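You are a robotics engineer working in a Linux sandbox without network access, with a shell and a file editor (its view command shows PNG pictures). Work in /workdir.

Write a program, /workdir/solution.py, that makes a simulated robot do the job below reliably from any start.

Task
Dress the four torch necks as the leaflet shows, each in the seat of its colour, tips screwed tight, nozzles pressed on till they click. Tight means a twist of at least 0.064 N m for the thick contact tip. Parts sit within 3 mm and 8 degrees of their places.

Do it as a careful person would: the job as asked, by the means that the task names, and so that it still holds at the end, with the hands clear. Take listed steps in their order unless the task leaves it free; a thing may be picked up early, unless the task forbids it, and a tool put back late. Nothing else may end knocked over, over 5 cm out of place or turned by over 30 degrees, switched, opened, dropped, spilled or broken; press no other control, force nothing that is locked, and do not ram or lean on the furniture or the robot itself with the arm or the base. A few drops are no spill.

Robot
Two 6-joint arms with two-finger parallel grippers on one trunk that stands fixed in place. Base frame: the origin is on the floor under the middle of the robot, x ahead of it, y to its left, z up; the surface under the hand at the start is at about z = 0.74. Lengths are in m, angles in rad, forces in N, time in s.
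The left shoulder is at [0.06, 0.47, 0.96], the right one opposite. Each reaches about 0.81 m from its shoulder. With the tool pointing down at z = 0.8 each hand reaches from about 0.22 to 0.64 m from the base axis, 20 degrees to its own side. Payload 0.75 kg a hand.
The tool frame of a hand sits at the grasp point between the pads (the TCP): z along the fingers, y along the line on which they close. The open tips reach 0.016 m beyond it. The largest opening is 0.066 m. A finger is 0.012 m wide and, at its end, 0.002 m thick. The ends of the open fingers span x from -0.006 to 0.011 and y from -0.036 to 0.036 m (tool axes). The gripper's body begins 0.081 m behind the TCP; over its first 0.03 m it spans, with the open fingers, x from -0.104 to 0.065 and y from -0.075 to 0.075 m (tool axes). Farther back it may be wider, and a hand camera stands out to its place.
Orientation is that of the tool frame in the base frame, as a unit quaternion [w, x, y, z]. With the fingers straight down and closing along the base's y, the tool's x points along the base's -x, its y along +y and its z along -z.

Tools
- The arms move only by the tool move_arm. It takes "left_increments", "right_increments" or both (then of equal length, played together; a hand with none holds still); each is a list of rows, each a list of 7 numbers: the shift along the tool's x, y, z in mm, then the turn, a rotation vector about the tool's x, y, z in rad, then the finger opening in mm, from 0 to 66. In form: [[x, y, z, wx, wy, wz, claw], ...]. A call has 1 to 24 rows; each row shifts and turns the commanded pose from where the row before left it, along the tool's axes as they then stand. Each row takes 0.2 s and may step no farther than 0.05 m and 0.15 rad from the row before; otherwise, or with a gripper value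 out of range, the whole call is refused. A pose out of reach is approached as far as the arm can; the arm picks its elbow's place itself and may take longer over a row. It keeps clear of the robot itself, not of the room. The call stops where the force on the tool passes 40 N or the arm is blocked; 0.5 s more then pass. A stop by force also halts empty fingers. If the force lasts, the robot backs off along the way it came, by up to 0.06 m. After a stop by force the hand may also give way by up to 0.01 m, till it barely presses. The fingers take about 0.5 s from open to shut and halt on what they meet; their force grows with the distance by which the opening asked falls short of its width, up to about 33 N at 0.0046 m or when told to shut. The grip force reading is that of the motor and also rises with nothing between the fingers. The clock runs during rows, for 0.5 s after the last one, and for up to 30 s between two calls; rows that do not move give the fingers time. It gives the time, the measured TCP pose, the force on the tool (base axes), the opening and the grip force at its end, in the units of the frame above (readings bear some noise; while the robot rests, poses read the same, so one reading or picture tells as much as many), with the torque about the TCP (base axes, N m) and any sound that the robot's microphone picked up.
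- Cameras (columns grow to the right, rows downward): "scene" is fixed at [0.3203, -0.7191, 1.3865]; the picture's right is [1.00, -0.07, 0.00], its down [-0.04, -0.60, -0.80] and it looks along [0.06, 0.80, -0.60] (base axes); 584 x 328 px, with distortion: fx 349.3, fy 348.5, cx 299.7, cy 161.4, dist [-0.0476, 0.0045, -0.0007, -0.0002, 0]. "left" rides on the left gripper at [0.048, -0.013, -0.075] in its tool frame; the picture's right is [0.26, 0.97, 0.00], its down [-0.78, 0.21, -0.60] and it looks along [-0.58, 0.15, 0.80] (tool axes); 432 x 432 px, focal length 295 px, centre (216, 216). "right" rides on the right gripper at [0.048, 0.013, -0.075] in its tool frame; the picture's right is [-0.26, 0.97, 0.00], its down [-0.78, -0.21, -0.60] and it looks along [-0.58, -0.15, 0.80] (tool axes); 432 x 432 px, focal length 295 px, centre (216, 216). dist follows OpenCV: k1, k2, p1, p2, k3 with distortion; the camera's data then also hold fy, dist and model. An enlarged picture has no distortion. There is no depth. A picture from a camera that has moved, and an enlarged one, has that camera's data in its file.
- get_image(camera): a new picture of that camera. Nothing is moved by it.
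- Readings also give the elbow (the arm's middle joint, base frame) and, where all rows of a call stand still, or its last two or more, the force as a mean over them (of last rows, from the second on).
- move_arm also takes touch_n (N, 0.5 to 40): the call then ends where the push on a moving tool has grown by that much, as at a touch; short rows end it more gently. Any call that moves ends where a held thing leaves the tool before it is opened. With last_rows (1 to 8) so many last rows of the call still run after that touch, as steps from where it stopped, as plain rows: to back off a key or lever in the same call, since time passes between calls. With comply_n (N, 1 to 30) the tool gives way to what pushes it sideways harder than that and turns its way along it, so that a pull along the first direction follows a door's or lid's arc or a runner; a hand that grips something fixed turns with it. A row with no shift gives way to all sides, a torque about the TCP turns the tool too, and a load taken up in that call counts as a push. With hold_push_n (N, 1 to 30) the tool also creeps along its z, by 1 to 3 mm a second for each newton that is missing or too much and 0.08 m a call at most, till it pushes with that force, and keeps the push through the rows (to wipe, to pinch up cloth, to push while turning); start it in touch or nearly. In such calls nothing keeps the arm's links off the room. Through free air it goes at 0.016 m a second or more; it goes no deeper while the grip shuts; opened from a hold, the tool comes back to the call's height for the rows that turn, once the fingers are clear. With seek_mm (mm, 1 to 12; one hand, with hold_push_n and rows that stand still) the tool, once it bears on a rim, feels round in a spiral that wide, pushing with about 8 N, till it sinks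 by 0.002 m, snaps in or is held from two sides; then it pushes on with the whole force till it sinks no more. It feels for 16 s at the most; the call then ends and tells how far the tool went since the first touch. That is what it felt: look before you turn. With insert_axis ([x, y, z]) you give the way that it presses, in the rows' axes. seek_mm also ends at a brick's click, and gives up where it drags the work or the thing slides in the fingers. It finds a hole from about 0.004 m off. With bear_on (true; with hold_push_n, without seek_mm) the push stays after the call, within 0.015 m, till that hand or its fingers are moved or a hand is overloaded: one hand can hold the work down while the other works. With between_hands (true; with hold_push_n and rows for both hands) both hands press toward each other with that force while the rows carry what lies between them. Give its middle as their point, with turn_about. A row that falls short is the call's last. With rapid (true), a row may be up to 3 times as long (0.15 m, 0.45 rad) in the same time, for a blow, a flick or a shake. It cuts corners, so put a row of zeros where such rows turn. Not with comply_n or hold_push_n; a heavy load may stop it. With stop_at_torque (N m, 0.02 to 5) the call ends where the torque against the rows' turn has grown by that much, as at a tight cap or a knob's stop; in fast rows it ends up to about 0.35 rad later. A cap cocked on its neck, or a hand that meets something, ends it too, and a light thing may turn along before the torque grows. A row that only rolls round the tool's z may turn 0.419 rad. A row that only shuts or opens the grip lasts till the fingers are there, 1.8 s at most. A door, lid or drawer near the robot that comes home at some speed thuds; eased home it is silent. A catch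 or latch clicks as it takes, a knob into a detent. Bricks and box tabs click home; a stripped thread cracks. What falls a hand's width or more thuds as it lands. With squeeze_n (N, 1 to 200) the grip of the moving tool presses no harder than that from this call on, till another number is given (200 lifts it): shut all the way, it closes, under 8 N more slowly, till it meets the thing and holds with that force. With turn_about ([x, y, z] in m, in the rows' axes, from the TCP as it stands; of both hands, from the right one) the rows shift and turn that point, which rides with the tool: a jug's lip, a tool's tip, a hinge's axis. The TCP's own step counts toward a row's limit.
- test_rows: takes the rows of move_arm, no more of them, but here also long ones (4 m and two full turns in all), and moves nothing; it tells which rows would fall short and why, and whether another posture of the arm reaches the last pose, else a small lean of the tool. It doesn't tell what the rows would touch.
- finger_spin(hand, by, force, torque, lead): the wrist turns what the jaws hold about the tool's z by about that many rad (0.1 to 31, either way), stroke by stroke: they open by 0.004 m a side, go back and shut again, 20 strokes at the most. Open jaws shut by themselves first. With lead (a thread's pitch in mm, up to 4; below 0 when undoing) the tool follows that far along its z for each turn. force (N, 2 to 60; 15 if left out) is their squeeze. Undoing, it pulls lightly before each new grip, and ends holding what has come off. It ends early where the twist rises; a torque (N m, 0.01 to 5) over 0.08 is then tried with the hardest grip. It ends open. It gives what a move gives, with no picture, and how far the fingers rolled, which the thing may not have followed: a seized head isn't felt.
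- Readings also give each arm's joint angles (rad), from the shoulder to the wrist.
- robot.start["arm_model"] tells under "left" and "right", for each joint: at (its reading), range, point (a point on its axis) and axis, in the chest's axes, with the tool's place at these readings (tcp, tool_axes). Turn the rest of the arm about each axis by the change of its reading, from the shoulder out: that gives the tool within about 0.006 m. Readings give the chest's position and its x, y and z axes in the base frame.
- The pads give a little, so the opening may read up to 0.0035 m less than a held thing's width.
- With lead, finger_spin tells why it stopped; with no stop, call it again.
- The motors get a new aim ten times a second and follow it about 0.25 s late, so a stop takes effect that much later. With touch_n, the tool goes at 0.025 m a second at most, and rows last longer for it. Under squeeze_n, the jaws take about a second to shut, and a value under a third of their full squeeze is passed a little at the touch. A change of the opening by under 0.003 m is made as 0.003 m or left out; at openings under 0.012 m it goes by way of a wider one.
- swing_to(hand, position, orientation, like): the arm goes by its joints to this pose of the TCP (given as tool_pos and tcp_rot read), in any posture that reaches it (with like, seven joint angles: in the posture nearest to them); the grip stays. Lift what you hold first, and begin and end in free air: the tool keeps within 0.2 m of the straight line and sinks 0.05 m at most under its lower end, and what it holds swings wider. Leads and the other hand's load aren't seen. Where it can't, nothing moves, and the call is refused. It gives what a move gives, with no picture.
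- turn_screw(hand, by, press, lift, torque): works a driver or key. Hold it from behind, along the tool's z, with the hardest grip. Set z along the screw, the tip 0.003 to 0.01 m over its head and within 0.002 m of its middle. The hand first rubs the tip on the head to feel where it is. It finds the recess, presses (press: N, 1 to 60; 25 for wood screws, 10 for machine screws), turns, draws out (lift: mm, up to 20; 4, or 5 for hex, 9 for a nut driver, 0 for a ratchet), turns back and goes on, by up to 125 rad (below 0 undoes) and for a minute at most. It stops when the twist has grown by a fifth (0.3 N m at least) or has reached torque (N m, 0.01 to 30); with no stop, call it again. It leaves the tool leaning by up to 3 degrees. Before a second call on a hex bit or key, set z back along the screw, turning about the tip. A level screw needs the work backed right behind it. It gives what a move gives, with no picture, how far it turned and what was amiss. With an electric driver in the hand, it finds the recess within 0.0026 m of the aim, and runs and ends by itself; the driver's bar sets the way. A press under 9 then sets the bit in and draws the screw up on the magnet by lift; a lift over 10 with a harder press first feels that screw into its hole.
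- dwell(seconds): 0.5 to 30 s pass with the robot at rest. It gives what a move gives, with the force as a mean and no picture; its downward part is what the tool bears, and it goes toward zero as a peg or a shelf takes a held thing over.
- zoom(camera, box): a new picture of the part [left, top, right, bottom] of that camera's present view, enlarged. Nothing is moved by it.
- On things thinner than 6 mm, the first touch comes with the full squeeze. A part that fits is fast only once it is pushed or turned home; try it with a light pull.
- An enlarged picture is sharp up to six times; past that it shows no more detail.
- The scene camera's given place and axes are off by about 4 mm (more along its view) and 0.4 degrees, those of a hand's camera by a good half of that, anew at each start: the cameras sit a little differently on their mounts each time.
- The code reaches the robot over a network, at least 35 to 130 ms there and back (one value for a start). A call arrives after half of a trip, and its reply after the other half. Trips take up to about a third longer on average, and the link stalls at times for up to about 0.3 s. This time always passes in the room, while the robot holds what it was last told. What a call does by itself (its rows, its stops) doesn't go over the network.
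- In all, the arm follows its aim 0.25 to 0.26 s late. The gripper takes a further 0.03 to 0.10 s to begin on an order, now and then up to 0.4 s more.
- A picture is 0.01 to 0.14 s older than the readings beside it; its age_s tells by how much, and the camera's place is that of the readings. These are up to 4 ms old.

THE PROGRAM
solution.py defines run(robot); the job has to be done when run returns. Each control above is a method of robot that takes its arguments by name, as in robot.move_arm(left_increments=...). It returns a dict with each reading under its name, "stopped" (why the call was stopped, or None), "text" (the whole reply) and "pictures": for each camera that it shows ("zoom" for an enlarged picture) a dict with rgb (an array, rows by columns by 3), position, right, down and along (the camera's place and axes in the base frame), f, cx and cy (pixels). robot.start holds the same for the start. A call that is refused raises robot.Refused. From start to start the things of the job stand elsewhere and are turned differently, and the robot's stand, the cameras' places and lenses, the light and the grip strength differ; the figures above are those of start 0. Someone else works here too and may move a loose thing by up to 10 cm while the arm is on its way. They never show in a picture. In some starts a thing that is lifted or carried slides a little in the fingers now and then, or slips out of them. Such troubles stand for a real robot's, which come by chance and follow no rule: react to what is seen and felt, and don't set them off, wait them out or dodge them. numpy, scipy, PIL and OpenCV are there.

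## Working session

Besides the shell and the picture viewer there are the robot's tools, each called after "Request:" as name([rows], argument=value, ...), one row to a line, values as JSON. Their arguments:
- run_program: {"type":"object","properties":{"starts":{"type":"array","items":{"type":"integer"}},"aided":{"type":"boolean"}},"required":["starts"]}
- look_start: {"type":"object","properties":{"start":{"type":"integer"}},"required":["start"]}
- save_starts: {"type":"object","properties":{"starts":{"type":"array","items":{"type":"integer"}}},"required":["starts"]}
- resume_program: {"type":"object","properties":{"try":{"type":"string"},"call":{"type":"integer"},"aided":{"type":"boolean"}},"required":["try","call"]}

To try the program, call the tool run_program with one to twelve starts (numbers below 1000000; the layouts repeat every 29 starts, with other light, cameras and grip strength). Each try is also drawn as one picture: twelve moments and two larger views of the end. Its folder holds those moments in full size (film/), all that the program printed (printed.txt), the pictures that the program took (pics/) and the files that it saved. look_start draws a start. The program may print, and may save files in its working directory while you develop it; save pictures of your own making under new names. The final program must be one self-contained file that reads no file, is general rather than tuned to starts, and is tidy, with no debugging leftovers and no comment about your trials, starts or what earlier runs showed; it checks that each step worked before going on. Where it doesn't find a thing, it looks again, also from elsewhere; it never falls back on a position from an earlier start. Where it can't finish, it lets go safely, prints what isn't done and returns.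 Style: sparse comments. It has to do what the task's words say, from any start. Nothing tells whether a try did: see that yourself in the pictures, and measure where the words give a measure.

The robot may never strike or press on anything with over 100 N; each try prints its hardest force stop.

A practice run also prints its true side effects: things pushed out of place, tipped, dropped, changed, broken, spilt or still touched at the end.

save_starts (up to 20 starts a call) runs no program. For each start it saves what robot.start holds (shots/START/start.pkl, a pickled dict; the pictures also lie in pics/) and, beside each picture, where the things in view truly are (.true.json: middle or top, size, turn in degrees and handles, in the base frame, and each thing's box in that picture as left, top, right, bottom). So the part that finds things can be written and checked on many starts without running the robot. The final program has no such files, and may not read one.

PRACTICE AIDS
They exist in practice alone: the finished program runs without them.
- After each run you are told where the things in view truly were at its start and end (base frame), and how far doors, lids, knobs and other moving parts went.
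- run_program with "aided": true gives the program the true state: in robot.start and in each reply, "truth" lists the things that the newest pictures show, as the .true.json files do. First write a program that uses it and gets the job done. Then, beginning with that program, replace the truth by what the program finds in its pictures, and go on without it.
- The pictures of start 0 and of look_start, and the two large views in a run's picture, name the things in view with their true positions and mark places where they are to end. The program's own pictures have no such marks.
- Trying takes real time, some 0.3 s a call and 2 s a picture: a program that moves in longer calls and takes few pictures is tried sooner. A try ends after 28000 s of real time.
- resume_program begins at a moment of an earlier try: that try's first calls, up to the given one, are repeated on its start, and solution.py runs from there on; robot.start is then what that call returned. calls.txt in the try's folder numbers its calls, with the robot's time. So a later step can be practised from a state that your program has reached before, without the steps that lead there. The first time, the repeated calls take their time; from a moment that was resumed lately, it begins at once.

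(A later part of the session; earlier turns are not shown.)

```bash
cd /workdir && cat src/arm.py src/dev.py r4.py r5.py mk
```

```text
class Link:
    """The robot and its newest readings."""

    def __init__(self, robot):
        self.robot, self.now = robot, robot.start

    def call(self, name, **args):
        try:
            reply = getattr(self.robot, name)(**args)
        except self.robot.Refused as refusal:
            raise Setback(f"a call was refused: {refusal}") from refusal
        if "clock" in reply:
            self.now = reply
        return reply


class Arm:
    """One arm. Joint vectors are readings; poses are true ones in the world frame, by way of the calibration."""

    # Spread of the errors: joint offsets, base pose, tool pose, sag of shoulder, elbow and wrist.
    SPREAD = np.array([.02, .01, .01, .06, .03, .06, .04, .04, .004, .008, .008, .1,
                       .001, .001, .001, .003, .003, .003, .0003, .001, .001])
    SLACK = np.radians([0.28, 0.72, 0.4, 0.15, 0.15, 0.2])
    DEAD = np.radians([0.02, 0.03, 0.04, 0.12, 0.12, 0.3])
    TRUST = np.array([0.7, 0.65, 0.6, 0.4, 0.4, 0.4])
    STIFFNESS = np.array([110, 250, 220, 80, 95, 30])
    DROOP = np.radians([0, 0.7, -0.1, 0.3, 0, 0])

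    def __init__(self, link, hand):
        self.link, self.hand = link, hand
        self.origin, self.errors, self.sights = np.eye(4), np.zeros(len(self.SPREAD)), []
        self.lens = View(link.now["pictures"][hand])
        self.mount = self.given_mount = inv(self.read_pose()) @ self.lens.given
        self.claw, self.held, self.width, self.clicks = 66.0, None, 0, 0
        self.rest = ik(hand, pose(aim(0, 0), SHOULDER[hand] + (0.22, 0, 0.09)), 1)
        self.resync()

    def reading(self, name):
        return self.link.now[f"{self.hand}_{name}"]

    def read_pose(self):
        return pose(Rotation.from_quat(np.roll(self.reading("tcp_rot"), -1)).as_matrix(), self.reading("tool_pos"))

    @property
    def q(self):
        rough = np.delete(self.reading("joint angles"), 2) * SIGN[self.hand]
        q = ik(self.hand, self.read_pose(), np.copysign(1, rough[4]))
        return q if np.abs(q - rough).max() < 0.03 else rough

    @property
    def T(self):
        return self.model(self.q)

    @property
    def shoulder(self):
        return apply(self.origin, SHOULDER[self.hand] + self.errors[6:9])

    def resync(self, lead=0):
        """Infers the commanded joints from the readings and from how far each command leads its joint."""
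        self.droop = self.DROOP.copy()
        self.cmd = self.q - self.droop + lead

    def base(self, x):
        s = SHOULDER[self.hand]
        return self.origin @ nudged(pose(p=s), x[6:12]) @ pose(p=-s)

    def bend(self, q, x):
        return x[:6] + gravity_torques(self.hand, q) * (0, x[18], x[19], 0, x[20], 0)

    def model(self, q, x=None):
        x = self.errors if x is None else x
        return self.base(x) @ fk(self.hand, q + self.bend(q, x)) @ nudged(np.eye(4), x[12:18])

    def reach(self, T, flip=None):
        """The readings at which the tool is truly at T. Without flip, the wrist stays near its present posture."""
        x = self.errors
        if flip is None:
            both = [self.reach(T, f) for f in (1, -1)]
            return both[int(np.abs(both[1] - self.q).sum() < np.abs(both[0] - self.q).sum())]
        q = ik(self.hand, inv(self.base(x)) @ T @ inv(nudged(np.eye(4), x[12:18])), flip)
        return q - self.bend(q, x)

    def add_sight(self, view, information):
        """Takes in a view whose pose was fitted to the fixtures."""
        floor = np.diag([3e-4] * 3 + [1e-3] * 3) ** 2
        weight = np.linalg.cholesky(np.linalg.inv(np.linalg.inv(information + 1e-3 * np.eye(6)) + floor)).T
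        self.sights.append((view.q, view.T, weight))
        self.fit_errors()

    def fit_errors(self):
        qs, cameras, weights = map(np.array, zip(*self.sights))

        def residuals(x):
            return (weights @ offset(cameras, self.model(qs, x) @ self.mount)[..., None]).ravel() / 2.5
        self.errors = solve(residuals, self.errors, self.SPREAD * 2.5, 0, 1, 4, len(qs) < 4)[0]

    def picture(self, box=None):
        if box is None:
            view = self.lens = View(self.link.call("get_image", camera=self.hand)["pictures"][self.hand])
        else:
            view = View(self.link.call("zoom", camera=self.hand, box=box)["pictures"]["zoom"], self.lens.gain)
        view.q, view.opening, view.arm, view.T = self.q, self.reading("opening"), self, self.mount
        view.blocked = view.covered([finger_corners(view.opening, side, FINGER[:4]) for side in (-1, 1)])
        view.T = self.model(view.q) @ self.mount
        return view

    def close_up(self, X, size):
        """An enlarged picture of a patch of the given size around X."""
        lens, camera = self.lens, self.T @ self.mount
        half = np.clip(size / 2 * lens.f[0] / apply(inv(camera), X)[2], lens.w / 12, lens.w / 2 - 1)
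        centre = np.clip(lens.project(X, camera), half, lens.w - half)
        return self.picture([*map(float, centre - half), *map(float, centre + half)])

    def fit_mount(self, views, shifts):
        """Places the camera on the hand by the edges of the own fingers, starting from these shifts along each axis."""
        edges = [finger_edges(v.opening) for v in views]

        def fit(*shift):
            x = offset(self.given_mount, shifted(self.mount, np.array(shift)))
            for reach in (8, 5, 3, 2):
                mount = nudged(self.given_mount, x)
                found = [(v, E, *v.find_edges(E, reach, mount, False)) for v, E in zip(views, edges)]

                def residuals(y):
                    T = nudged(self.given_mount, y)
                    return np.concatenate([((v.project(E[i, :3], T) - uv) * n).sum(1) for v, E, i, uv, n in found])
                x, r, _ = solve(residuals, x, [0.0025] * 3 + [0.003] * 3, 0, max(0.5, reach / 3), 2)
            return np.sum(np.abs(r) < 0.6) / sum(map(len, edges)), nudged(self.given_mount, x)
        share, self.mount = max(map(fit, *combinations(shifts, shifts, shifts)), key=lambda f: f[0])
        return share

    @property
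    def slipped(self):
        return self.held is not None and self.reading("opening") < self.width - 0.003

    def send(self, path, **options):
        """Plays a list of commanded joint vectors."""
        while path:
            # No call ends near the straight wrist, from where the arm might go on in its other posture.
            n = len(path) if len(path) <= 24 else max(range(24, 12, -1), key=lambda n: min(abs(path[n - 1][4]), 0.25))
            poses = fk(self.hand, [self.cmd] + path[:n])
            steps = inv(poses[:-1]) @ poses[1:]
            rows = np.column_stack([1e3 * steps[:, :3, 3], rotvec(steps[:, :3, :3]), np.full(n, self.claw)])
            reply = self.link.call("move_arm", **{f"{self.hand}_increments": rows.tolist()}, **options)
            sounds = [line for line in reply["text"].splitlines() if line.startswith("heard")]
            self.clicks += any("snap" in sound or "click" in sound for sound in sounds)
            self.cmd, path = path[n - 1], path[n:]
            if reply["stopped"]:
                self.cmd, self.droop = self.q, self.DROOP.copy()
                if "seek_mm" not in options:
                    raise Setback(reply["stopped"])
            elif "out of reach" in reply["text"]:
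                self.resync()
                path = []
            if self.slipped:
                raise Setback(f"the {self.held} has slipped")

    def follow(self, targets, step=0.045, force=None, point=(0, 0, 0)):
        """Leads the joints through these readings, with their friction allowed for.

        In touch with something, force is what a point of the tool is to exert at the end.
        """
        if np.isnan(targets).any():
            raise Setback("out of reach")
        path, last, start = [], self.cmd, self.q
        at = start
        for q in targets:
            move = np.where(np.abs(q - at) > self.DEAD, q - at, 0)
            lead = self.SLACK * np.sign(move)
            taut, at = at - self.droop + lead, at + move
            goals = [taut + move]
            if force is not None:
                goals[0] += (force @ self.base(self.errors)[:3, :3]) @ jacobian(self.hand, at, point) / self.STIFFNESS
            elif np.abs(taut - last).max() > 0.003 and np.abs(move).max() > 0.01:
                goals.insert(0, taut)
            for goal in goals:
                path += list(between(self.hand, last, goal, step, 0.14))
                last = goal
        self.send(path + [last])
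        if force is None:
            missed = np.linalg.norm(offset(self.T, self.model(at))[:3])
            if missed > 0.002 and np.linalg.norm(self.reading("ft_force")) > 22:
                self.follow([self.q], force=np.zeros(3))
                raise Setback("the hand has met something")
            seen = self.cmd - self.q + self.droop
            slid = (self.q - start) * np.sign(lead) > self.DEAD
            held = np.clip(seen, -self.SLACK, self.SLACK) - seen
            if np.abs(np.diff([start] + list(targets), axis=0)).sum(0).max() > 0.3:
                self.resync(lead)
            else:
                self.droop += np.where(slid, self.TRUST * (lead - seen), held)

    def glide(self, T, step=0.02, **options):
        """Moves the tool to T along a straight line."""
        A, targets = self.T, [self.q]
        d = offset(A, T)
        n = int(max(np.linalg.norm(d[:3]) / step, np.linalg.norm(d[3:]) / 0.12)) + 1
        for i in range(1, n + 1):
            both = [self.reach(nudged(A, d * i / n), flip) for flip in (1, -1)]
            targets.append(min(both, key=lambda q: np.abs(q - targets[-1]).sum()))
        self.follow(targets[1:], 1.5 * step, **options)

    def rates(self, point):
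        return self.base(self.errors)[:3, :3] @ jacobian(self.hand, self.q, point)

    def home_in(self, point, goal, within, weights=np.eye(3), tries=6):
        """Brings a point of the tool to goal, with as few joints moved as will do."""
        for _ in range(tries):
            e, J = weights @ (goal - apply(self.T, point)), weights @ self.rates(point)
            if np.linalg.norm(e) < within:
                break
            moves = [np.linalg.pinv(J * (*use, 0, 0, 0), 0.02) @ e for use in np.ndindex(2, 2, 2)][1:]
            self.follow([self.q + min(moves, key=lambda m: ((J @ m - e) ** 2).sum() + (np.abs(m) > 1e-9).sum() * 1e-7)])

    def sink(self, point, mouth, depth):
        """Lowers a point of the tool through mouth by the shoulder alone, so that no other joint can add an error."""
        rate = self.rates(point)[:, 1]
        way = rate / -rate[2]
        self.home_in(point, mouth - 0.004 * way, 0.0004, np.eye(3) + np.outer(way + 0.3 * EZ, EZ))
        for extra in (0, 0.002):
            left = apply(self.T, point)[2] - mouth[2] + depth
            if left > 0.001:
                self.follow([self.q + (left + extra) / -rate[2] * np.eye(6)[1]], 0.006, np.zeros(3))

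    def seek(self):
        """Feels round for the hole under what is held, and pushes into it."""
        self.send([self.cmd] * 2, hold_push_n=8, seek_mm=3, insert_axis=(-self.T[2, :3]).tolist())
        load = self.reading("ft_force") @ jacobian(self.hand, self.q, (0, 0, 0))
        self.resync(-load / self.STIFFNESS * (1, 1, 0, 0, 0, 0))

    def grip(self, opening, squeeze=200):
        self.claw = float(np.clip(1e3 * opening, 0, 66))
        self.send([self.cmd] * 2, squeeze_n=squeeze)
        return self.reading("opening")

    def clamp(self):
        """Shuts the fingers gently, so that the hand can give way, and then with all their force."""
        self.grip(0, 12)
        return self.grip(0)


def between(hand, a, b, step, angle):
    """Joint vectors from a to b whose tool poses are at most a step and an angle apart."""
    n = 1
    while True:
        path = np.linspace(a, b, n + 1)
        poses = fk(hand, path)
        d = offset(poses[:-1], poses[1:])
        over = max(np.linalg.norm(d[:, :3], axis=1).max() / step, np.linalg.norm(d[:, 3:], axis=1).max() / angle,
                   np.abs(path[1] - path[0]).max() / (1.5 * angle))
        if over <= 1:
            return path[1:]
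        n = max(n + 1, int(n * over))


import pickle, time, copy
np.set_printoptions(precision=4, suppress=True, linewidth=170)
LOG = []
_call = Link.call
def _logged(self, name, **k):
    r = _call(self, name, **k)
    LOG.append(None)
    if name not in ('get_image', 'zoom') and JOB is not None:
        hand = k.get('hand') or ('left' if 'left_increments' in k else 'right'); a = JOB.arms[hand == 'right']; self.now = r if 'clock' in r else self.now
        rows = k.get(hand + '_increments', [])
        with open('moves.txt', 'a') as f:
            print('#%d %.1f %s n%d' % (len(LOG), r.get('clock', 0), hand[0], len(rows)), 'p', mm(a.T[:3, 3]), 'q', np.degrees(a.q).round(1), 'F', r.get(hand + '_ft_force'), 'M', r.get(hand + '_wrist_torque'),
                  'op', r.get(hand + '_opening'), r.get(hand + '_grip_force'), {x: y for x, y in k.items() if 'increments' not in x} or '', (r.get('stopped') or '')[:200],
                  *[l[:170] for l in r['text'].splitlines() if l.startswith('heard') or 'out of reach' in l], file=f)
        if 'seek_mm' in k or name != 'move_arm': open('moves.txt', 'a').write('    ' + ' | '.join(l for l in r['text'].splitlines() if not l.startswith(('left_', 'right_', 'chest', 'clock')))[:500] + '\n')
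    return r
Link.call = _logged
VIEWS = []
_pic = Arm.picture
def _picture(self, *a, **k):
    v = _pic(self, *a, **k); v.call = len(LOG); v.hand = self.hand; return v
Arm.picture = _picture
def _vstate(self):
    d = {k: v for k, v in self.__dict__.items() if k not in ('rgb', 'blocked')}
    d['raw'] = np.clip(np.round(self.rgb / self.gain), 0, 255).astype(np.uint8); d['blk'] = np.packbits(self.blocked)
    if LIGHT[0]: d['raw'] = _key(d['raw'])
    return d
import hashlib, glob
LIGHT = [False]; PICS = {}
def _key(raw): return hashlib.md5(np.ascontiguousarray(raw[100:110]).tobytes()).hexdigest()
def _vset(self, d):
    if isinstance(d['raw'], str): d['raw'] = cv2.imread(PICS[d['raw']])[..., ::-1] if d['raw'] in PICS else np.zeros((d['h'], d['w'], 3), np.uint8)
    self.__dict__.update(d); self.rgb = d['raw'].astype(np.float32) * d['gain']
    self.blocked = np.unpackbits(d['blk'])[:self.h * self.w].reshape(self.h, self.w)
View.__getstate__ = _vstate; View.__setstate__ = _vset
Link.__getstate__ = lambda s: {'now': {k: v for k, v in s.now.items() if k != 'pictures'}}
def plain(o):
    return o
def dump(name, obj):
    class P(pickle.Pickler):
        def reducer_override(self, o):
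            if isinstance(o, type) and globals().get(o.__name__) is o and o.__module__ == __name__ :
                return eval, ('__import__("sys").modules["builtins"].DEVG[%r]' % o.__name__,)
            if isinstance(o, Shape):
                return eval, ('__import__("sys").modules["builtins"].DEVG[%r]' % o.name.upper(),)
            return NotImplemented
    with open(name, 'wb') as f: P(f).dump(obj)
Thing.presses = 0; World.ghosts = World.phantoms = []; World.daring = 0; Job.trouble = None
import builtins; builtins.DEVG = globals()
def light(name, obj):
    LIGHT[0] = True; dump(name, obj); LIGHT[0] = False
def undump(name):
    d = os.path.dirname(name)
    if d not in PICS and 'state' not in name:
        PICS[d] = 1
        for f in glob.glob(d + '/pics/*.png'): PICS[_key(cv2.imread(f)[..., ::-1])] = f
    with open(name, 'rb') as f: return pickle.load(f)
def rep(a, T=None, tag=''):
    e = '' if T is None else 'err %s' % (offset(T, a.T) * [1e3, 1e3, 1e3, 57.3, 57.3, 57.3]).round(2)
    print(tag, a.hand[0], '#%d t %.1f' % (len(LOG), a.link.now['clock']), (a.T[:3, 3] * 1e3).round(1), e, 'F', a.reading('ft_force'), 'op', a.reading('opening'), a.reading('grip_force'))
def draw(v, E, s=1.0, col=(0, 255, 255), im=None, r=1.0):
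    if im is None: im = cv2.resize(np.clip(v.rgb[..., ::-1], 0, 255).astype(np.uint8), None, fx=s, fy=s, interpolation=cv2.INTER_CUBIC)
    for p in v.project(E[:, :3]):
        if abs(p).max() < 2000: cv2.circle(im, (int((p[0] * s - .5) * 16), int((p[1] * s - .5) * 16)), int(16 * r), col, -1, cv2.LINE_AA, 4)
    return im

import sys, os, traceback
NOTES = None; JOB = None
def note(*a):
    global NOTES
    if JOB is None: return
    if NOTES is None: NOTES = open('notes.txt', 'a')
    print('#%d %.0f' % (len(LOG), JOB.arms[0].link.now['clock']), *a, file=NOTES); NOTES.flush()
def mm(x, d=1): return (np.asarray(x) * 1e3).round(d)
def overlay(tag, shape, T, sights, extra=None):
    if JOB is None: return
    ims = []
    for v, cam, hid in sights[:2]:
        eye = cam[:3, 3]; E = shape.edges(apply(inv(T), eye), 0.002)
        if extra: E = np.vstack([E, extra(apply(inv(T), eye))])
        E = moved(T, E)
        if hid: E = E[~hid(E[:, :3], eye)]
        keep = v.T; v.T = cam; ims.append(draw(v, E, r=0.8)); v.T = keep
    cv2.imwrite('f%04d_%s.jpg' % (len(LOG), tag), np.hstack(ims), [1, 85])
    light('f%04d_%s.pkl' % (len(LOG), tag), (shape, T, [s[0] for s in sights], JOB.world))
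def wrap_fn(name, after):
    f = globals()[name]
    def g(*a, **k):
        r = f(*a, **k); after(sys._getframe(1).f_code.co_name, r, *a, **k); return r
    globals()[name] = g
def _table(who, r, shape, T, sights, *a):
    if who != 'verified':
        note('  table', shape.name, '%.2f/%d' % r[1:], mm(offset(T, r[0])[[0, 1, 5]])); overlay('table%d' % (r[1] * 100), shape, r[0], sights)
def _hand(who, r, shape, T, views, reaches, spread=0, extra=None):
    W = views[0].arm.T @ r[0]
    note('  hand', shape.name, '%.2f/%d' % r[1:], mm(offset(T, r[0])), 'yaw %.1f' % np.degrees(np.arctan2(W[1, 0], W[0, 0])) if extra else '')
    overlay('hand', shape, r[0], [(v, v.arm.mount, lambda X, eye, v=v: behind_fingers(X, eye, v.opening)) for v in views], extra)
BEST = [None]
def _shifted(who, r, shape, T, sights, *a):
    if who == '<genexpr>':
        if BEST[0] is None or BEST[0][0][1] < r[1]: BEST[0] = r, shape, sights
        return
    note('  ' + who, getattr(shape, 'name', 'target'), '%.2f/%d' % r[1:], mm(r[0][:3, 3] - T[:3, 3])); overlay(who, shape, r[0], sights)
def _askew(who, r, shape, base, heights, sights):
    note('  askew', shape.name, '%.2f/%d' % r[1:], mm(r[0][:3, 3] - base[:3, 3])); overlay('askew', shape, r[0], sights)
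SV = []
def _fp(who, r, world, views, needed): SV[:] = views
wrap_fn('find_parts', _fp); wrap_fn('fit_askew', _askew); wrap_fn('fit_on_table', _table); wrap_fn('fit_in_hand', _hand); wrap_fn('fit_shifted', _shifted)
def wrap_m(cls, name, before=None, after=None):
    f = getattr(cls, name)
    def g(self, *a, **k):
        if before: before(self, *a, **k)
        r = None
        try:
            r = f(self, *a, **k); return r
        finally:
            if after: after(self, r, *a, **k)
    g.__name__ = name; setattr(cls, name, g)
def deg(x): return np.degrees(x).round().astype(int)
def _hold(h): return '%s cost %.1f tilt %d az %d op %.0f skew %.1f q %s' % (h.arm.hand, h.cost, deg(np.arccos(-h.T[2, 2])), deg(np.arctan2(h.T[1, 2], h.T[0, 2])), h.opening * 1e3, h.skew, deg(h.arm.reach(h.T, h.flip)))
FITS = []
wrap_fn('fit_shape', lambda who, r, *a, **k: who == 'fit' and FITS.append(r))
def _confirm(s, r, t, views):
    b = max(FITS[-(3 if t.shape is TIP else len(np.arange(LEVELS[t.shape][2], LEVELS[t.shape][0], 0.004))):], key=lambda f: (f[1] - 0.35) * f[2]); FITS.clear()
    note('  confirm' if r is not None else '  UNSEEN', t, '%.2f/%d' % b[1:], 'proud', mm(t.proud, 2), 'home', t.home); overlay('confirm', t.shape, b[0], [sight(s.world, v, [t]) for v in views])
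def _state(s, *a):
    global JOB
    s.n = len(LOG); dump('state%04d.pkl' % len(LOG), s)
if 'Job' in globals():
    wrap_m(Worker, 'take', lambda s, t, h: note('TAKE', t, mm(t.middle, 0), _hold(h)), lambda s, r, t, h: note('  width', mm(h.arm.width)))
    wrap_m(Worker, 'push', lambda s, t, h, e: note('DRAG', t, mm(t.middle, 0), _hold(h), 'from', mm(apply(h.T, FINGERTIP), 0), 'to', mm(apply(e, FINGERTIP), 0)))
    wrap_m(Worker, 'inspect', lambda s, t: note('INSPECT', t, mm(t.middle, 0)))
    wrap_m(Worker, 'set_down', lambda s, a, *w: note('SETDOWN', a.held))
    wrap_m(Worker, 'let_go', lambda s, a, T, st=None: note('  letgo', mm(T[:3, 3], 0), 'err', mm((a.T @ a.held.T)[:3, 3] - T[:3, 3]), 'op', a.reading('opening'), 'clicks', a.clicks))
    wrap_m(Worker, 'put', lambda s, a, st, az, f: note('PUT', a.held, st, a.hand, 'az', deg(az), 'q', deg(a.reach(st.T @ pose(rz(az), LEVELS[a.held.shape][2] * EZ) @ inv(a.held.T), f))))
    wrap_m(Worker, 'press_again', lambda s, t: note('PRESS', t, t.station))
    wrap_m(Worker, 'screw', lambda s, t: note('SCREW', t.station))
    wrap_m(Worker, 'measure', None, _confirm)
    wrap_m(Worker, 'travel', None, lambda s, r, a, g: np.abs(a.q - g).max() > 0.08 and note('  travel missed', deg(g), deg(a.q)))
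    wrap_m(Arm, 'sink', None, lambda a, r, p, m, d: note('  sink', mm(apply(a.T, p) - m), 'F', a.reading('ft_force'), 'op', a.reading('opening')))
    wrap_m(Arm, 'seek', lambda a: setattr(a, 'p0', (a.T @ a.held.T)[:3, 3]), lambda a, r: note('  seek', mm((a.T @ a.held.T)[:3, 3] - a.p0) if a.held else '', 'F', a.reading('ft_force')))
    wrap_m(Arm, 'fit_mount', None, lambda a, r, v, *s: note('mount', a.hand, len(v), r, mm(offset(a.given_mount, a.mount))))
    wrap_m(Job, 'take_sight', lambda s, v, sp: setattr(v, 'T0', v.T), lambda s, r, v, sp: note('  sight', r, '%d/%.2f' % getattr(v, 'quality', (0, 0)), mm([np.linalg.norm(x) for x in np.split(offset(v.T0, v.T), 2)])))
    wrap_m(Job, 'survey', lambda s, *a: a and dump('views.pkl', list(a[0])), lambda s, r, *a: light('s%04d.pkl' % len(LOG), (s.world, SV[:])) or note('SURVEY', [(t.shape.name[0], *mm(t.middle[:2], 0).astype(int).tolist()) for t in s.world.loose()], 'leaflet', mm(s.world.leaflet.T[:2, 3], 0)))
    wrap_m(Job, 'recover', lambda s: note('RECOVER'))
    for n in ('clear_corners', 'next_neck', 'next_part'): wrap_m(Job, n, _state)
    wrap_m(Job, '__init__', lambda s, r: None, lambda s, r, rb: globals().__setitem__('JOB', s))
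    def _sb(self, *a):
        Exception.__init__(self, *a); note('!! SETBACK', *a, '<', *[f.name for f in traceback.extract_stack()[-9:-1] if f.name != 'g'][::-1][:5])
    Setback.__init__ = _sb
def resumed(robot, path):
    global JOB
    JOB = j = undump(path); link = j.arms[0].link; link.robot = robot; link.now = robot.start; LOG[:] = [None] * j.n
    return j

_run = run
def run(robot):
    _persist = Job.persist
    def stage(s, step, shape=None):
        _persist(s, step, shape)
        if shape is NECK: raise Setback('enough')
    Job.persist = stage
    _lose = Worker.lose
    def lose(s, thing):
        if thing.shape is NECK and STOP: 
            dump('lost.pkl', s); raise KeyError('neck lost')
        _lose(s, thing)
    Worker.lose = lose
    Job.report = lambda s: None
    try: _run(robot)
    except Exception: traceback.print_exc(file=sys.stdout, limit=-1)
    print('cpu %.0f' % time.process_time(), 'calls', len(LOG))
STOP = True

def run(robot):
    try:
        job = resumed(robot, STATE); arm = job.holder(); arm.resync(); thing = arm.held
        rng = np.random.default_rng(SEED)
        seat = job.seat_of(thing)
        job.check_hold(arm, [arm.picture()])
        costs, flips = putting_stances(job.world, arm, [seat]); j = costs[0].argmin(); azimuth, flip = AZIMUTHS[j], flips[0, j]
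        job.put(arm, seat, azimuth, flip)
        base = seat.T
        G = None
        radial = unit((base[:3, 3] - arm.shoulder) * (1, 1, 0)); side = np.cross(EZ, radial)
        def foot(): return (arm.T @ thing.T)[:3, 3]
        def depth(): return 1e3 * (T0[2, 3] + FOOT - arm.T[2, 3])
        def say(tag):
            d = arm.T[:3, 3] - T0[:3, 3]; F = np.array(arm.reading('ft_force'))
            print('   ', tag, 'depth %.1f' % depth(), 'tcp r/t %.1f %.1f' % (1e3 * d @ radial, 1e3 * d @ side), 'F %.0f %.0f %.0f' % (F @ radial, F @ side, F[2]))
        def level(T, dz=0): return shifted(T, (arm.T[2, 3] - T[2, 3] + dz) * EZ)
        def push():
            T = shifted(arm.T, (T0[2, 3] - arm.T[2, 3]) * EZ)
            for f in (0, 3, 7):
                arm.glide(T, 0.008, force=-f * EZ, point=thing.T[:3, 3])
                if depth() > 17.7: break
            say('push %d' % f)
        def A():
            for k, r in enumerate((0, -0.002, 0.002, 0)):
                arm.glide(level(shifted(P, r * radial), -0.002), force=-5 * EZ); say('A%d' % k)
                if depth() > 16: break
        def B():
            for k, r in enumerate((0, -0.002, 0.002, 0)):
                arm.glide(level(shifted(P, r * radial)), force=0 * EZ); say(' centred')
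                arm.seek(); say('B%d' % k)
                if depth() > 16: break
        T0 = None
        for n in range(N):
            if T0 is None:
                T = thing.T @ pose(rz(AZIMUTHS)) @ GRASPS[NECK][2]
                c, f = stances(job.world, arm, T, 0.037, [thing]); k = c.argmin()
                Tg = job.reach_for(thing, Hold(0, arm, T[k], f[k], 0.037))
                job.world.things.remove(thing); place = thing.T; thing.T = inv(Tg) @ thing.T
            else:
                arm.held = None; arm.grip(0.031); arm.glide(Tg); arm.home_in(PADS, apply(Tg, PADS), 0.001, tries=3)
            arm.width = arm.clamp(); arm.held = thing; T0 = arm.T
            for i in range(6):
                if depth() < 7.5: break
                arm.glide(shifted(T0, (0.013 + 0.0015 * i) * EZ), force=1 * EZ)
            a = rng.choice([0, 0, np.pi, 0.7, -0.7, 1.57]); off = rng.uniform(0.003, 0.0045) * (np.cos(a) * radial + np.sin(a) * side)
            P = shifted(T0, rng.normal(0, 0.0008, 3) * (1, 1, 0))
            print(n, 'a %.1f' % a, 'plan err', mm((P - T0)[:2, 3] @ np.array([radial, side])[:, :2].T))
            try:
                arm.glide(level(shifted(T0, off)), force=0 * EZ); say('start')
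                arm.send([arm.cmd] * 8, hold_push_n=8, insert_axis=(-arm.T[2, :3]).tolist())
                load = arm.reading("ft_force") @ jacobian(arm.hand, arm.q, (0, 0, 0)); arm.resync(-load / arm.STIFFNESS * (1, 1, 0, 0, 0, 0))
                say('pressed')
                for remedy in ORDER[n % len(ORDER)]:
                    if depth() > 16: break
                    dict(p=push, A=A, B=B)[remedy]()
                arm.glide(arm.T, force=0 * EZ)
                if depth() < 13: print('stuck'); break
            except Setback as e:
                say('SETBACK ' + str(e)[:60]); break
    except Exception: traceback.print_exc(file=sys.stdout)
    print('cpu %.0f' % time.process_time(), 'calls', len(LOG))
STATE = '/workdir/runs/059_start71/state0408.pkl'; SEED = 0; N = 14; ORDER = ['pAB', 'pBA']
#!/bin/bash
cd /workdir
S=""; for m in kin view shapes world arm bench parts find plan skills job; do [ -f src/$m.py ] && S="$S src/$m.py"; done
cat $S src/dev.py > lib.py
cat lib.py "$@" > solution.py; python -m py_compile solution.py
```

```bash
cd /workdir && cat src/parts.py src/world.py src/find.py
```

```text
def fit_shape(shape, sights, place, spread, reaches, extra=None, start=0):
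    """Fits place(x) to the part's edges. A sight is a view, its camera's pose and a test for hidden points.

    Reaches are in mm. Gives the pose, the share of edge points found where expected, and their number.
    """
    x, share, count = np.zeros(len(spread)) + start, 0, 0
    for reach in reaches:
        found, T, count = [], place(x), 0
        for view, camera, hidden in sights:
            eye = camera[:3, 3]
            pixel = np.linalg.norm(apply(T, shape.length / 2 * EZ) - eye) / view.f[0]
            E = shape.edges(apply(inv(T), eye), max(0.001, 1.5 * pixel))
            if extra:
                E = np.vstack([E, extra(apply(inv(T), eye))])
            W = moved(T, E)
            seen = view.free(view.project(W[:, :3], camera), hidden is None)
            if hidden:
                seen &= ~hidden(W[:, :3], eye)
            i, uv, n = view.find_edges(W[seen], max(1.5, 1e-3 * reach / pixel), camera, False)
            found.append((view, camera, E[seen][i, :3], uv, n, max(0.6 * pixel, 2e-4, 3e-4 * reach) / pixel))
            count += seen.sum()
        if sum(len(f[2]) for f in found) < 8:
            return T, 0, count

        def residuals(y):
            P = place(y)
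            return np.concatenate([((v.project(apply(P, X), c) - uv) * n).sum(1) / s for v, c, X, uv, n, s in found])
        x, r, _ = solve(residuals, x, spread, 0, 1, 3)
        share = (np.abs(r) < 1.3).sum() / count
    return place(x), share, count


def support(fit):
    """How many more edge points a fit has found than chance would."""
    return (fit[1] - 0.35) * fit[2]


def fit_on_table(shape, T, sights, reaches=(4, 2, 1, 0.5), rolled=True):
    """Fits a part's place and turn, with its height and lean kept; a lying one is tried from several starts."""
    middle, upright = apply(T, shape.length / 2 * EZ), abs(T[2, 2]) > 0.8
    pivot = apply(T, 0.056 * EZ) if shape is NOZZLE else middle

    def fit(along, aside, yaw):
        start = pivot + along * T[:3, 2] + aside * np.cross(EZ, T[:3, 2])

        def place(x):
            return pose(rz(yaw + x[2]), start + (x[0], x[1], 0)) @ shifted(T, -pivot)
        return fit_shape(shape, sights, place, [0.006, 0.006, 1e-6 if upright else 0.3], reaches)
    yaws = (0.4, -0.4, 0.8, -0.8, 1.2, -1.2, 1.6) if shape is DIFFUSER else (-0.2, 0.2, -0.4, 0.4)
    starts = [(0, 0, 0), (-0.006, 0, 0), (0.006, 0, 0)] + [(0, 0, yaw) for yaw in yaws]
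    starts += [(0, aside, 0) for aside in (-0.006, 0.006, -0.012, 0.012)] * rolled
    return max((fit(*start) for start in starts[:1 if upright else None]), key=support)


def foot_edges(eye):
    """The outline of a neck's foot, a box with rounded edges."""
    E = box_outline((-0.0059, -0.0079, 0.001), (0.0059, 0.0079, 0.019), eye, WARM, (18, 22, 20))
    E = E[E[:, 2] < 0.0185]
    out = np.cross(E[:, 3:6], E[:, :3] - eye)
    E[:, 6:9] = out / np.linalg.norm(out, axis=1)[:, None] * np.sign((out * E[:, 6:9]).sum(1))[:, None]
    E[:, :3] += 0.001 * E[:, 6:9]
    return E[~behind_post(E[:, :3], eye, (0, 0), 0.0146, 0.0196, 0.027)]


def fit_in_hand(shape, T, views, reaches, spread=0.004, extra=None):
    """Fits a held part's pose in the tool frame; the pads keep it near their middle plane."""
    sights = [(v, v.arm.mount, lambda X, eye, v=v: behind_fingers(X, eye, v.opening)) for v in views]
    pivot = apply(T, np.clip(apply(inv(T), 0.008 * EZ)[2], 0, shape.length) * EZ)
    across = unit(np.cross(T[:3, 2], EY + 1e-6 * EX))

    def place(x):
        R = rot(x[3] * EY) @ rot(x[4] * across) @ rot(x[5] * T[:3, 2])
        return pose(p=pivot + x[:3]) @ pose(R) @ shifted(T, -pivot)

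    def fit(along=0, aside=0, swing=0):
        x, _, z = along * T[:3, 2] + aside * across
        spreads = [spread, 0.001, spread, 25 * spread, 0.04, 0.2 if extra else 1e-6]
        return fit_shape(shape, sights, place, spreads, reaches, extra, (x, 0, z, swing, 0, 0))
    fits = [fit()]
    if fits[0][1] < 0.75 and not extra:
        slides, swing = (np.arange(-0.03, 0.007, 0.006), 0.2) if shape is NECK else ((-0.005, 0, 0.005), 0.35)
        fits += map(fit, *combinations(slides, (-0.005, 0, 0.005), (-swing, 0, swing)))
    return max(fits, key=lambda f: f[1] - 0.002 * np.sum((offset(T, f[0]) * (250, 250, 250, 5, 5, 5)) ** 2))


class Stack:
    """The upper end of a neck with what is on it, to be fitted as one."""

    length = 0.24

    def __init__(self, parts):
        self.parts = [(t.shape, pose(p=LEVELS[t.shape][2] * EZ)) for t in parts]

    def edges(self, eye, pitch):
        E = []
        for shape, T in self.parts:
            own = moved(T, shape.edges(eye - T[:3, 3], pitch))
            hidden = [other.covers(P, own[:, :3], eye) for other, P in self.parts if other is not shape]
            E.append(own[~np.any(hidden + [own[:, 2] < 0.078], 0)])
        return np.vstack(E)


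class Socket:
    """The mouth of an empty seat and its label, in the frame of a neck that stands in it."""

    length = 2 * FOOT

    @staticmethod
    def edges(eye, pitch):
        mouth, label = FOOT * EZ, LABELS[0] - SEATS[0] + FOOT * EZ
        return np.vstack([rect_edge(mouth, 0.0075, 0.0097, DARK, 14, 16), rect_edge(label, 0.0076, 0.0201, DARK, 6, 16),
                          rect_edge(label, 0.0057, 0.0182, BRIGHT, 6, 16)])


def fit_shifted(shape, T, sights, spread, reaches=(3, 1.5, 0.8, 0.5)):
    """Fits a place near T, from several starts; the farther off a fit ends, the more edges it has to find."""
    across = unit(np.cross(T[:3, 3] - sights[0][1][:3, 3], EZ))
    starts = [0, -0.0025 * across, 0.0025 * across, -0.0018 * EZ, 0.0018 * EZ]
    fits = [fit_shape(shape, sights, lambda x: shifted(T, x), spread, reaches, start=start) for start in starts]
    return max(fits, key=lambda fit: fit[1] - 0.003 * np.sum(((fit[0] - T)[:3, 3] / spread) ** 2))


def fit_askew(shape, base, heights, sights):
    """Fits a part that hangs on the neck at base, starting from these heights and from a lean to each side."""
    def fit(height, lean, side):
        def place(x):
            return base @ pose(rot(x[3] * EX + x[4] * EY), x[:3] + (height + 0.005) * EZ) @ pose(p=-0.005 * EZ)
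        start = np.array((0, 0, 0, np.cos(side), np.sin(side))) * lean
        return fit_shape(shape, sights, place, [0.005] * 3 + [0.6] * 2, (4, 2, 1, 0.5), start=start)
    return max(map(fit, *combinations(heights, (0.1, 0.4, 0.9), range(6))), key=support)


def find_foot(T, view):
    """Turns a held neck about its length until its foot matches the picture."""
    def match(P):
        E = moved(P, foot_edges(apply(inv(P), view.arm.mount[:3, 3])))
        i, uv, n = view.find_edges(E, 5, view.arm.mount, False)
        return np.exp(-((view.project(E[i, :3], view.arm.mount) - uv) * n).sum(1) ** 2 / 18).sum() / (len(E) + 1)
    return max(T @ pose(rz(np.arange(0, np.pi, 0.07))), key=match)


def sight(world, view, skip=()):
    """A view with its camera's pose and a test for the points of the world that it cannot show."""
    tool, held = view.T @ inv(view.arm.mount), view.arm.held

    def hidden(X, eye):
        out = world.hidden(X, eye, skip) | behind_fingers(apply(inv(tool), X), apply(inv(tool), eye), view.opening)
        return out | held.shape.covers(tool @ held.T, X, eye) if held else out
    return view, view.T, hidden


class Setback(Exception):
    """A move or a check has failed; the job goes on from what can then be seen."""


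# A fit or a plan that has no solution raises ValueError.
FAILURES = (Setback, ValueError)


class Station:
    """A seat or a pocket; T is the pose of a neck that stands in it."""

    def __init__(self, place, is_seat):
        self.T, self.is_seat, self.colour = pose(p=place), is_seat, None

    def __repr__(self):
        return f"the {self.colour} seat" if self.is_seat else "the holder"


class Thing:
    """A part: T is its pose in the world, or in the tool frame while it is held."""

    def __init__(self, shape, T, station=None):
        self.shape, self.T, self.station = shape, T, station
        self.colour, self.home, self.clicked, self.proud, self.presses = None, False, False, 0, 0
        self.turn_known = shape not in (NECK, TIP)

    def __repr__(self):
        return f"{self.colour or ''} {self.shape.name}".strip()

    @property
    def middle(self):
        return apply(self.T, self.shape.length / 2 * EZ)

    @property
    def lowest(self):
        return apply(self.T, self.shape.shell)[:, 2].min()

    @property
    def upright(self):
        return abs(self.T[2, 2]) > 0.8

    @property
    def aloft(self):
        return self.T[2, 3] > RAIL_TOP + 0.035


def box_distance(X, lo, hi):
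    d = np.maximum(lo - X, X - hi)
    return np.sqrt((np.maximum(d, 0) ** 2).sum(-1)) + np.minimum(d.max(-1), 0)


def corners(lo, hi):
    return np.column_stack(combinations(*zip(lo, hi)))


class Leaflet:
    """A wedge whose front leans back from the y axis of T, between two values of y."""

    def __init__(self, T, lo, hi, slope=1.05, height=0.27):
        self.T, self.span = T, (lo, hi)
        run = height / np.tan(slope)
        self.corners = apply(T, [(x, y, z) for y in self.span for x, z in ((0, 0), (run, height), (2 * run, 0))])
        self.planes = ConvexHull(self.corners).equations

    def distance(self, X):
        return (X @ self.planes[:, :3].T + self.planes[:, 3]).max(-1)


class World:
    def __init__(self):
        self.boxes = [RAIL, RAIL_LUGS, TIP_REST, HOLDER] + NEIGHBOURS
        self.leaflet = Leaflet(pose(p=(0.085, 0, TABLE)), -0.5, 0.6)
        self.seats = [Station(p - FOOT * EZ, True) for p in SEATS]
        self.pockets = [Station(p, False) for p in POCKETS]
        self.things = [Thing(NECK, s.T, s) for s in self.pockets]
        # Things that were not found where expected, and those of them that are still kept clear of.
        self.ghosts, self.phantoms = [], []
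        self.daring = 0

    @contextlib.contextmanager
    def dare(self, daring):
        """Plans with smaller margins, from 0 to 1: loose things may be nudged, and joints go near their limits."""
        self.daring = daring
        try:
            yield
        finally:
            self.daring = 0

    def stack(self, station):
        return [t for t in self.things if t.station is station]

    def loose(self, shape=None):
        return [t for t in self.things if t.station is None and shape in (None, t.shape)]

    def missing(self, shape):
        return len(self.seats) - sum(t.shape is shape for t in self.things)

    def gaps(self, X, skip=(), floor=TABLE, within=0.035):
        """The distance of each point from the floor and all things; exact up to within."""
        flat = np.reshape(X, (-1, 3))
        out = np.minimum(flat[:, 2] - floor, within)
        i = np.flatnonzero(flat[:, 0] > self.leaflet.corners[:, 0].min() - within)
        out[i] = np.minimum(out[i], self.leaflet.distance(flat[i]))
        low = np.flatnonzero(flat[:, 2] < 0.92 + within)
        P, d = flat[low], out[low]
        x, y, z = P.T.copy()

        def near(lo, hi):
            return np.flatnonzero((z < hi[2] + within) & (y > lo[1] - within) & (y < hi[1] + within)
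                                  & (x > lo[0] - within) & (x < hi[0] + within))
        for lo, hi in self.boxes:
            i = near(lo, hi)
            d[i] = np.minimum(d[i], box_distance(P[i], lo, hi))
        for t in self.things + self.phantoms:
            if t not in skip:
                ends = np.array([t.T[:3, 3], t.T[:3, 3] + t.shape.length * t.T[:3, 2]])
                i = near(ends.min(0) - t.shape.radius, ends.max(0) + t.shape.radius)
                if len(i):
                    give = 0.007 * self.daring * (t.station is None)
                    d[i] = np.minimum(d[i], t.shape.distance((P[i] - t.T[:3, 3]) @ t.T[:3, :3]) + give)
        out[low] = d
        return out.reshape(np.shape(X)[:-1])

    def hidden(self, X, eye, skip=()):
        out = behind_box(X, eye, *RAIL) | behind_box(X, eye, *HOLDER) | behind_box(X, eye, *TIP_REST)
        if not len(X):
            return out
        centre = X.mean(0)
        ray, size = unit(centre - eye), np.linalg.norm(X - centre, axis=1).max()
        for t in self.things:
            if t not in skip and np.linalg.norm(np.cross(t.middle - eye, ray)) < size + t.shape.length:
                out |= t.shape.covers(t.T, X, eye)
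        return out


def find_leaflet(views):
    """Triangulates the print on the leaflet and lays a plane through it."""
    sift, marks, points = cv2.SIFT_create(500), [], []
    for v in views:
        far = v.on_plane(np.stack(np.meshgrid(np.arange(v.w), np.arange(v.h)), -1), TABLE)[..., 0] > 0.12
        grey = np.clip(v.rgb.mean(2), 0, 255).astype(np.uint8)
        keys, looks = sift.detectAndCompute(grey, np.uint8(far & (v.blocked == 0)))
        if len(keys) > 20:
            marks.append((v.T[:3, 3], unit(v.rays(np.array([k.pt for k in keys]) + 0.5)), looks))
    for k, (eye, rays, looks) in enumerate(marks):
        for other_eye, other_rays, other_looks in marks[:k]:
            matches = cv2.BFMatcher().knnMatch(looks, other_looks, 2)
            pairs = [(a.queryIdx, a.trainIdx) for a, b in matches if a.distance < 0.75 * b.distance]
            if pairs:
                a, b, gap = rays[np.array(pairs)[:, 0]], other_rays[np.array(pairs)[:, 1]], other_eye - eye
                n = np.cross(a, b)
                size = np.maximum(np.linalg.norm(n, axis=1), 1e-6)
                X = eye + a * ((np.cross(gap, b) * n).sum(1) / size ** 2)[:, None]
                meet = (size > 0.15) & (np.abs(n @ gap) < 0.002 * size)
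                points += list(X[meet & (X[:, 2] > TABLE + 0.015) & (X[:, 0] > 0.1)])
    if len(points) < 60:
        return None
    P, best = np.array(points), []
    for a, b, c in np.random.default_rng(0).choice(P, (400, 3)):
        n = np.cross(b - a, c - a)
        if np.linalg.norm(n) > 1e-4 and abs(unit(n)[0]) > 0.6:
            best = max(best, P[np.abs((P - a) @ unit(n)) < 0.003], key=len)
    if len(best) < 50:
        return None
    middle = best.mean(0)
    n = np.linalg.svd(best - middle, full_matrices=False)[2][2]
    n *= -np.sign(n[0])
    R, slope = rz(np.arctan2(-n[1], -n[0])), np.arccos(n[2])
    T = pose(R, middle - (middle[2] - TABLE) * (EZ + R[:, 0] / np.tan(slope)))
    y = np.sort(apply(inv(T), best)[:, 1])
    left = leaflet_side(views, T, slope, min(y[2], y[-3] - LEAFLET_WIDTH), max(y[-3], y[2] + LEAFLET_WIDTH))
    return Leaflet(T, left - 0.004, left + LEAFLET_WIDTH + 0.004, slope)


def leaflet_side(views, T, slope, lo, hi):
    """Where, between lo and hi, the bright board begins."""
    y, up = np.meshgrid(np.arange(lo - 0.01, hi + 0.01, 0.002), np.arange(0.02, 0.13, 0.005))
    X, steps, n = apply(T, np.dstack([up * np.cos(slope), y, up * np.sin(slope)])), 0, round(LEAFLET_WIDTH / 0.002)
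    for v in views:
        uv = v.project(X)
        seen = v.free(uv.reshape(-1, 2)).reshape(y.shape) & (v.depth(X) > 0.05)
        light = np.where(seen, np.log(v.sample(v.rgb, uv).mean(-1) + 12), np.nan)
        steps = steps + np.nansum(np.clip(light[:, 2:] - light[:, :-2], -0.15, 0.15), 0)
    return y[0, 1 + np.argmax(steps[:-n] - steps[n:])]


def warmth(rgb):
    """How much each pixel looks like copper or like the orange of the rings."""
    r, g, b = np.moveaxis(rgb, -1, 0)
    hue, strength = (g - b) / np.maximum(r - b, 1), np.clip(((r - b) / (r + 12) - 0.16) / 0.16, 0, 1)
    return strength * np.clip((0.68 - hue) / 0.08, 0, 1) * np.clip((hue - 0.06) / 0.06, 0, 1)


class Overview:
    """Maps of a patch of the table, merged from several views: warmth, local lightness, detail, lightness."""

    CELL = 0.0015

    def __init__(self, world, views, area, floor=TABLE):
        self.floor, self.sources = floor, []
        self.xy = np.stack(np.meshgrid(*(np.arange(a, b, self.CELL) for a, b in area.T), indexing="ij"), -1)
        solids = [world.leaflet.corners] + [corners(*b) for b in world.boxes[:4] if b[1, 2] > floor + 0.002]
        solids += [apply(t.T, t.shape.shell) for t in world.things if t.station is not None]
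        for v in views:
            free = 1 - v.covered(solids)
            grey = np.log(v.rgb.mean(2) + 12)
            light = grey - np.log(cv2.medianBlur(np.clip(v.rgb.mean(2), 0, 255).astype(np.uint8), 51) + np.float32(12))
            smooth = cv2.GaussianBlur(grey, (0, 0), 0.8)
            detail = cv2.dilate(smooth, np.ones((5, 5))) - cv2.erode(smooth, np.ones((5, 5)))
            usual = np.percentile(grey[free > 0], 60) if free.any() else 0
            layers = np.dstack([warmth(v.rgb), 2.5 * light, np.maximum(6 * detail - 0.4, 0), 2 * (grey - usual)])
            self.sources.append((v, np.float32(np.clip(layers, -1, 1) * free[..., None]), np.float32(free)))

    def at(self, height):
        X = np.dstack([self.xy, np.full(self.xy.shape[:2], self.floor + height)])
        total, weights = 0, 0.02
        for v, layers, free in self.sources:
            d, uv = v.T[:3, 3] - X, v.project(X)
            weight = np.float32((d[..., 2] ** 2 / (d ** 2).sum(-1)) ** 2 * (v.depth(X) > 0.05))
            total = total + v.sample(layers, uv, cv2.BORDER_CONSTANT) * weight[..., None]
            weights = weights + v.sample(free, uv, cv2.BORDER_CONSTANT) * weight
        return total / weights[..., None]


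def band(u, v, u0, u1, r0, r1):
    return (u > u0) & (u < u1) & (np.abs(v) < r0 + (r1 - r0) * (u - u0) / (u1 - u0))


def patterns(shape, upright, yaw):
    """Height and terms (map, weight, region) that tell a part in the maps; regions are given in mm."""
    n = int((shape.length / 2 + 0.02) / Overview.CELL)
    x, y = 1e3 * Overview.CELL * np.mgrid[-n:n + 1, -n:n + 1]
    r, u, v = np.hypot(x, y), x * np.cos(yaw) + y * np.sin(yaw), y * np.cos(yaw) - x * np.sin(yaw)
    if shape is RING and upright:
        return 0.009, [(0, 1, (r > 11) & (r < 15)), (0, -0.6, r < 7), (0, -0.6, (r > 19) & (r < 23))]
    if shape is RING:
        return 0.018, [(0, 1.2, band(u, v, -6, 6, 14, 14)), (0, -1, (r > 23) & (r < 28))]
    if shape is DIFFUSER and upright:
        return 0.019, [(1, 0.9, (r > 7.5) & (r < 10)), (1, -0.5, r < 6.3), (1, -0.4, (r > 11.3) & (r < 13.5)),
                       (0, -1, r < 11)]
    if shape is DIFFUSER:
        return 0.012, [(3, 2.1, r < 8), (3, -2.1, band(u, v, 14, 20, 6, 8)), (0, -1, r < 11)]
    if shape is NOZZLE and upright:
        return 0.06, [(0, 1, (r > 8) & (r < 11)), (0, -1, (r > 17) & (r < 21))]
    if shape is TIP:
        return 0.006, [(0, 1, band(u, v, -16, 16, 4.5, 4.5)),
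                       (0, -1.5, band(u, v, -23, 23, 12, 12) & ~band(u, v, -19, 19, 8, 8))]
    if shape is NOZZLE:
        cone = band(u, v, 13, 32, 12, 9)
        return 0.013, [(0, 0.7, cone), (0, -0.7, band(u, v, -5, 40, 20, 17) & ~band(u, v, 9, 36, 16, 13)),
                       (2, 0.4, band(u, v, -32, 8, 12, 12))]
    body, near, far = (band(u, v, -67 - d, 67 + d, 14 + d, 14 + d) for d in (0, 6, 12))
    return 0.014, [(2, 0.9, body), (0, -1, body), (2, -0.9, far & ~near)]


def resting(shape, upright, xy, yaw, floor=TABLE):
    """The pose of a part with its middle over xy; a lying one points its top toward yaw."""
    if upright:
        return pose(p=(*xy, floor))
    R = rz(yaw) @ ry(np.pi / 2)
    return pose(R, np.array((*xy, floor + shape.radius)) - R[:, 2] * shape.length / 2)


def candidates(overview, shape, upright):
    """The likeliest poses of a kind of part, each with its score."""
    yaws = [0] if upright else np.arange(0, 6.28 if shape in (NOZZLE, DIFFUSER) else 3.14, np.pi / 12)
    maps, scores = overview.at(patterns(shape, upright, 0)[0]), []
    for yaw in yaws:
        kernels = collections.defaultdict(float)
        for k, weight, region in patterns(shape, upright, yaw)[1]:
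            kernels[k] += weight * region / region.sum()
        scores.append(sum(cv2.filter2D(maps[..., k].copy(), -1, np.float32(kernel), borderType=cv2.BORDER_CONSTANT)
                          for k, kernel in kernels.items()))
    # A lying diffuser shows no turn in the maps, but is lighter than the table on all sides.
    best, turn_of = np.percentile(scores, 15 if shape is DIFFUSER else 100, 0), np.argmax(scores, 0)
    peaks = np.argwhere((best >= cv2.dilate(best, np.ones((13, 13)))) & (best > 0.3))
    return [(best[k], resting(shape, upright, overview.xy[k], yaws[turn_of[k]], overview.floor))
            for k in sorted(map(tuple, peaks), key=lambda k: -best[k])[:12]]


# Kinds of part and whether they stand: as they are laid out, and as they may fall.
USUAL = ((RING, True), (NOZZLE, False), (DIFFUSER, True), (TIP, False))
FALLEN = ((NECK, False), (NOZZLE, True), (DIFFUSER, False), (RING, False))


def clearness(world, view, thing):
    X, eye = apply(thing.T, thing.shape.shell[::5]), view.T[:3, 3]
    seen = view.free(view.project(X)) & (view.depth(X) > 0.05) & ~world.hidden(X, eye)
    return seen.mean() ** 2 / np.linalg.norm(thing.middle - eye)


def is_taken(world, thing):
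    axis = apply(thing.T, np.outer((0.25, 0.5, 0.75), thing.shape.length * EZ))
    axis[:, 2] = thing.lowest + 0.006
    return world.gaps(axis, world.phantoms, 0).min() < 0.4 * min(thing.shape.radius, thing.shape.length / 2)


def verified(world, views, overview, shape, upright):
    """The candidates for a kind of part, fitted to their edges, each with its merit; the best first."""
    found = []
    for score, T in candidates(overview, shape, upright):
        thing = Thing(shape, T)
        afloat = world.gaps(np.append(thing.middle[:2], overview.floor - 0.001)) > 0
        if not afloat and not is_taken(world, thing):
            best = sorted(views, key=lambda v: -clearness(world, v, thing))[:3]
            fitted, share, _ = fit_on_table(shape, T, [sight(world, v) for v in best], (4, 2, 1.5), False)
            thing.T = fitted if share > 0.4 else T
            doubts = sum(g.shape is shape and np.linalg.norm(g.middle - thing.middle) < 0.012 for g in world.ghosts)
            found.append((score + share - 0.15 * doubts, thing))
    return sorted(found, key=lambda f: -f[0])


def find_parts(world, views, needed):
    """Adds the loose parts that the views show with the needed merit, up to four of a kind."""
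    tops = [(box[:, :2] + [[-0.03], [0.03]], box[1, 2]) for box in (RAIL, HOLDER, TIP_REST)]
    for area, floor in [(WORK_AREA, TABLE)] + tops:
        overview = None
        for shape, upright in USUAL + FALLEN:
            if world.missing(shape):
                overview = overview or Overview(world, views, area, floor)
                for merit, thing in verified(world, views, overview, shape, upright):
                    if merit > needed and world.missing(shape) and not is_taken(world, thing):
                        thing.turn_known &= merit > 1.2 and (shape, upright) in USUAL
                        world.things.append(thing)


def colour_of(world, views, points):
    """The hue shares of the points that points(eye) gives, over all views that show them."""
    seen = [np.zeros((0, 3))]
    for v in views:
        X = points(v.T[:3, 3])
        X = X[v.free(v.project(X)) & (v.depth(X) > 0.05) & ~world.hidden(X, v.T[:3, 3])]
        if len(X):
            seen.append(v.sample(v.rgb, v.project(X)))
    seen = np.vstack(seen)
    if len(seen) < 6:
        raise Setback("a colour cannot be seen")
    return np.median(seen / seen.sum(1, keepdims=True), 0)


def read_colours(world, views):
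    """Names the seats by their labels and gives each neck the name of the label that is most like it."""
    names = {"white": (1, 1, 1), "red": (4, 1, 1), "green": (1, 2.5, 1.3), "blue": (1, 1.8, 4)}
    necks = [t for t in world.things if t.shape is NECK]
    labels = [colour_of(world, views, lambda eye: c + np.outer((-0.01, 0, 0.01), EY)) for c in LABELS]
    sleeves = [colour_of(world, views, lambda eye: apply(t.T, np.outer((0.036, 0.044, 0.052, 0.06), EZ))
                         + 0.0135 * unit((eye - t.middle) * (1, 1, 0))) for t in necks]

    def pairs(a, b):
        return zip(*linear_sum_assignment(np.linalg.norm(np.array(a)[:, None] - np.array(b), axis=-1)))
    for i, j in pairs(labels, [np.divide(c, sum(c)) for c in names.values()]):
        world.seats[i].colour = list(names)[j]
    for i, j in pairs(sleeves, labels):
        necks[i].colour = world.seats[j].colour
```

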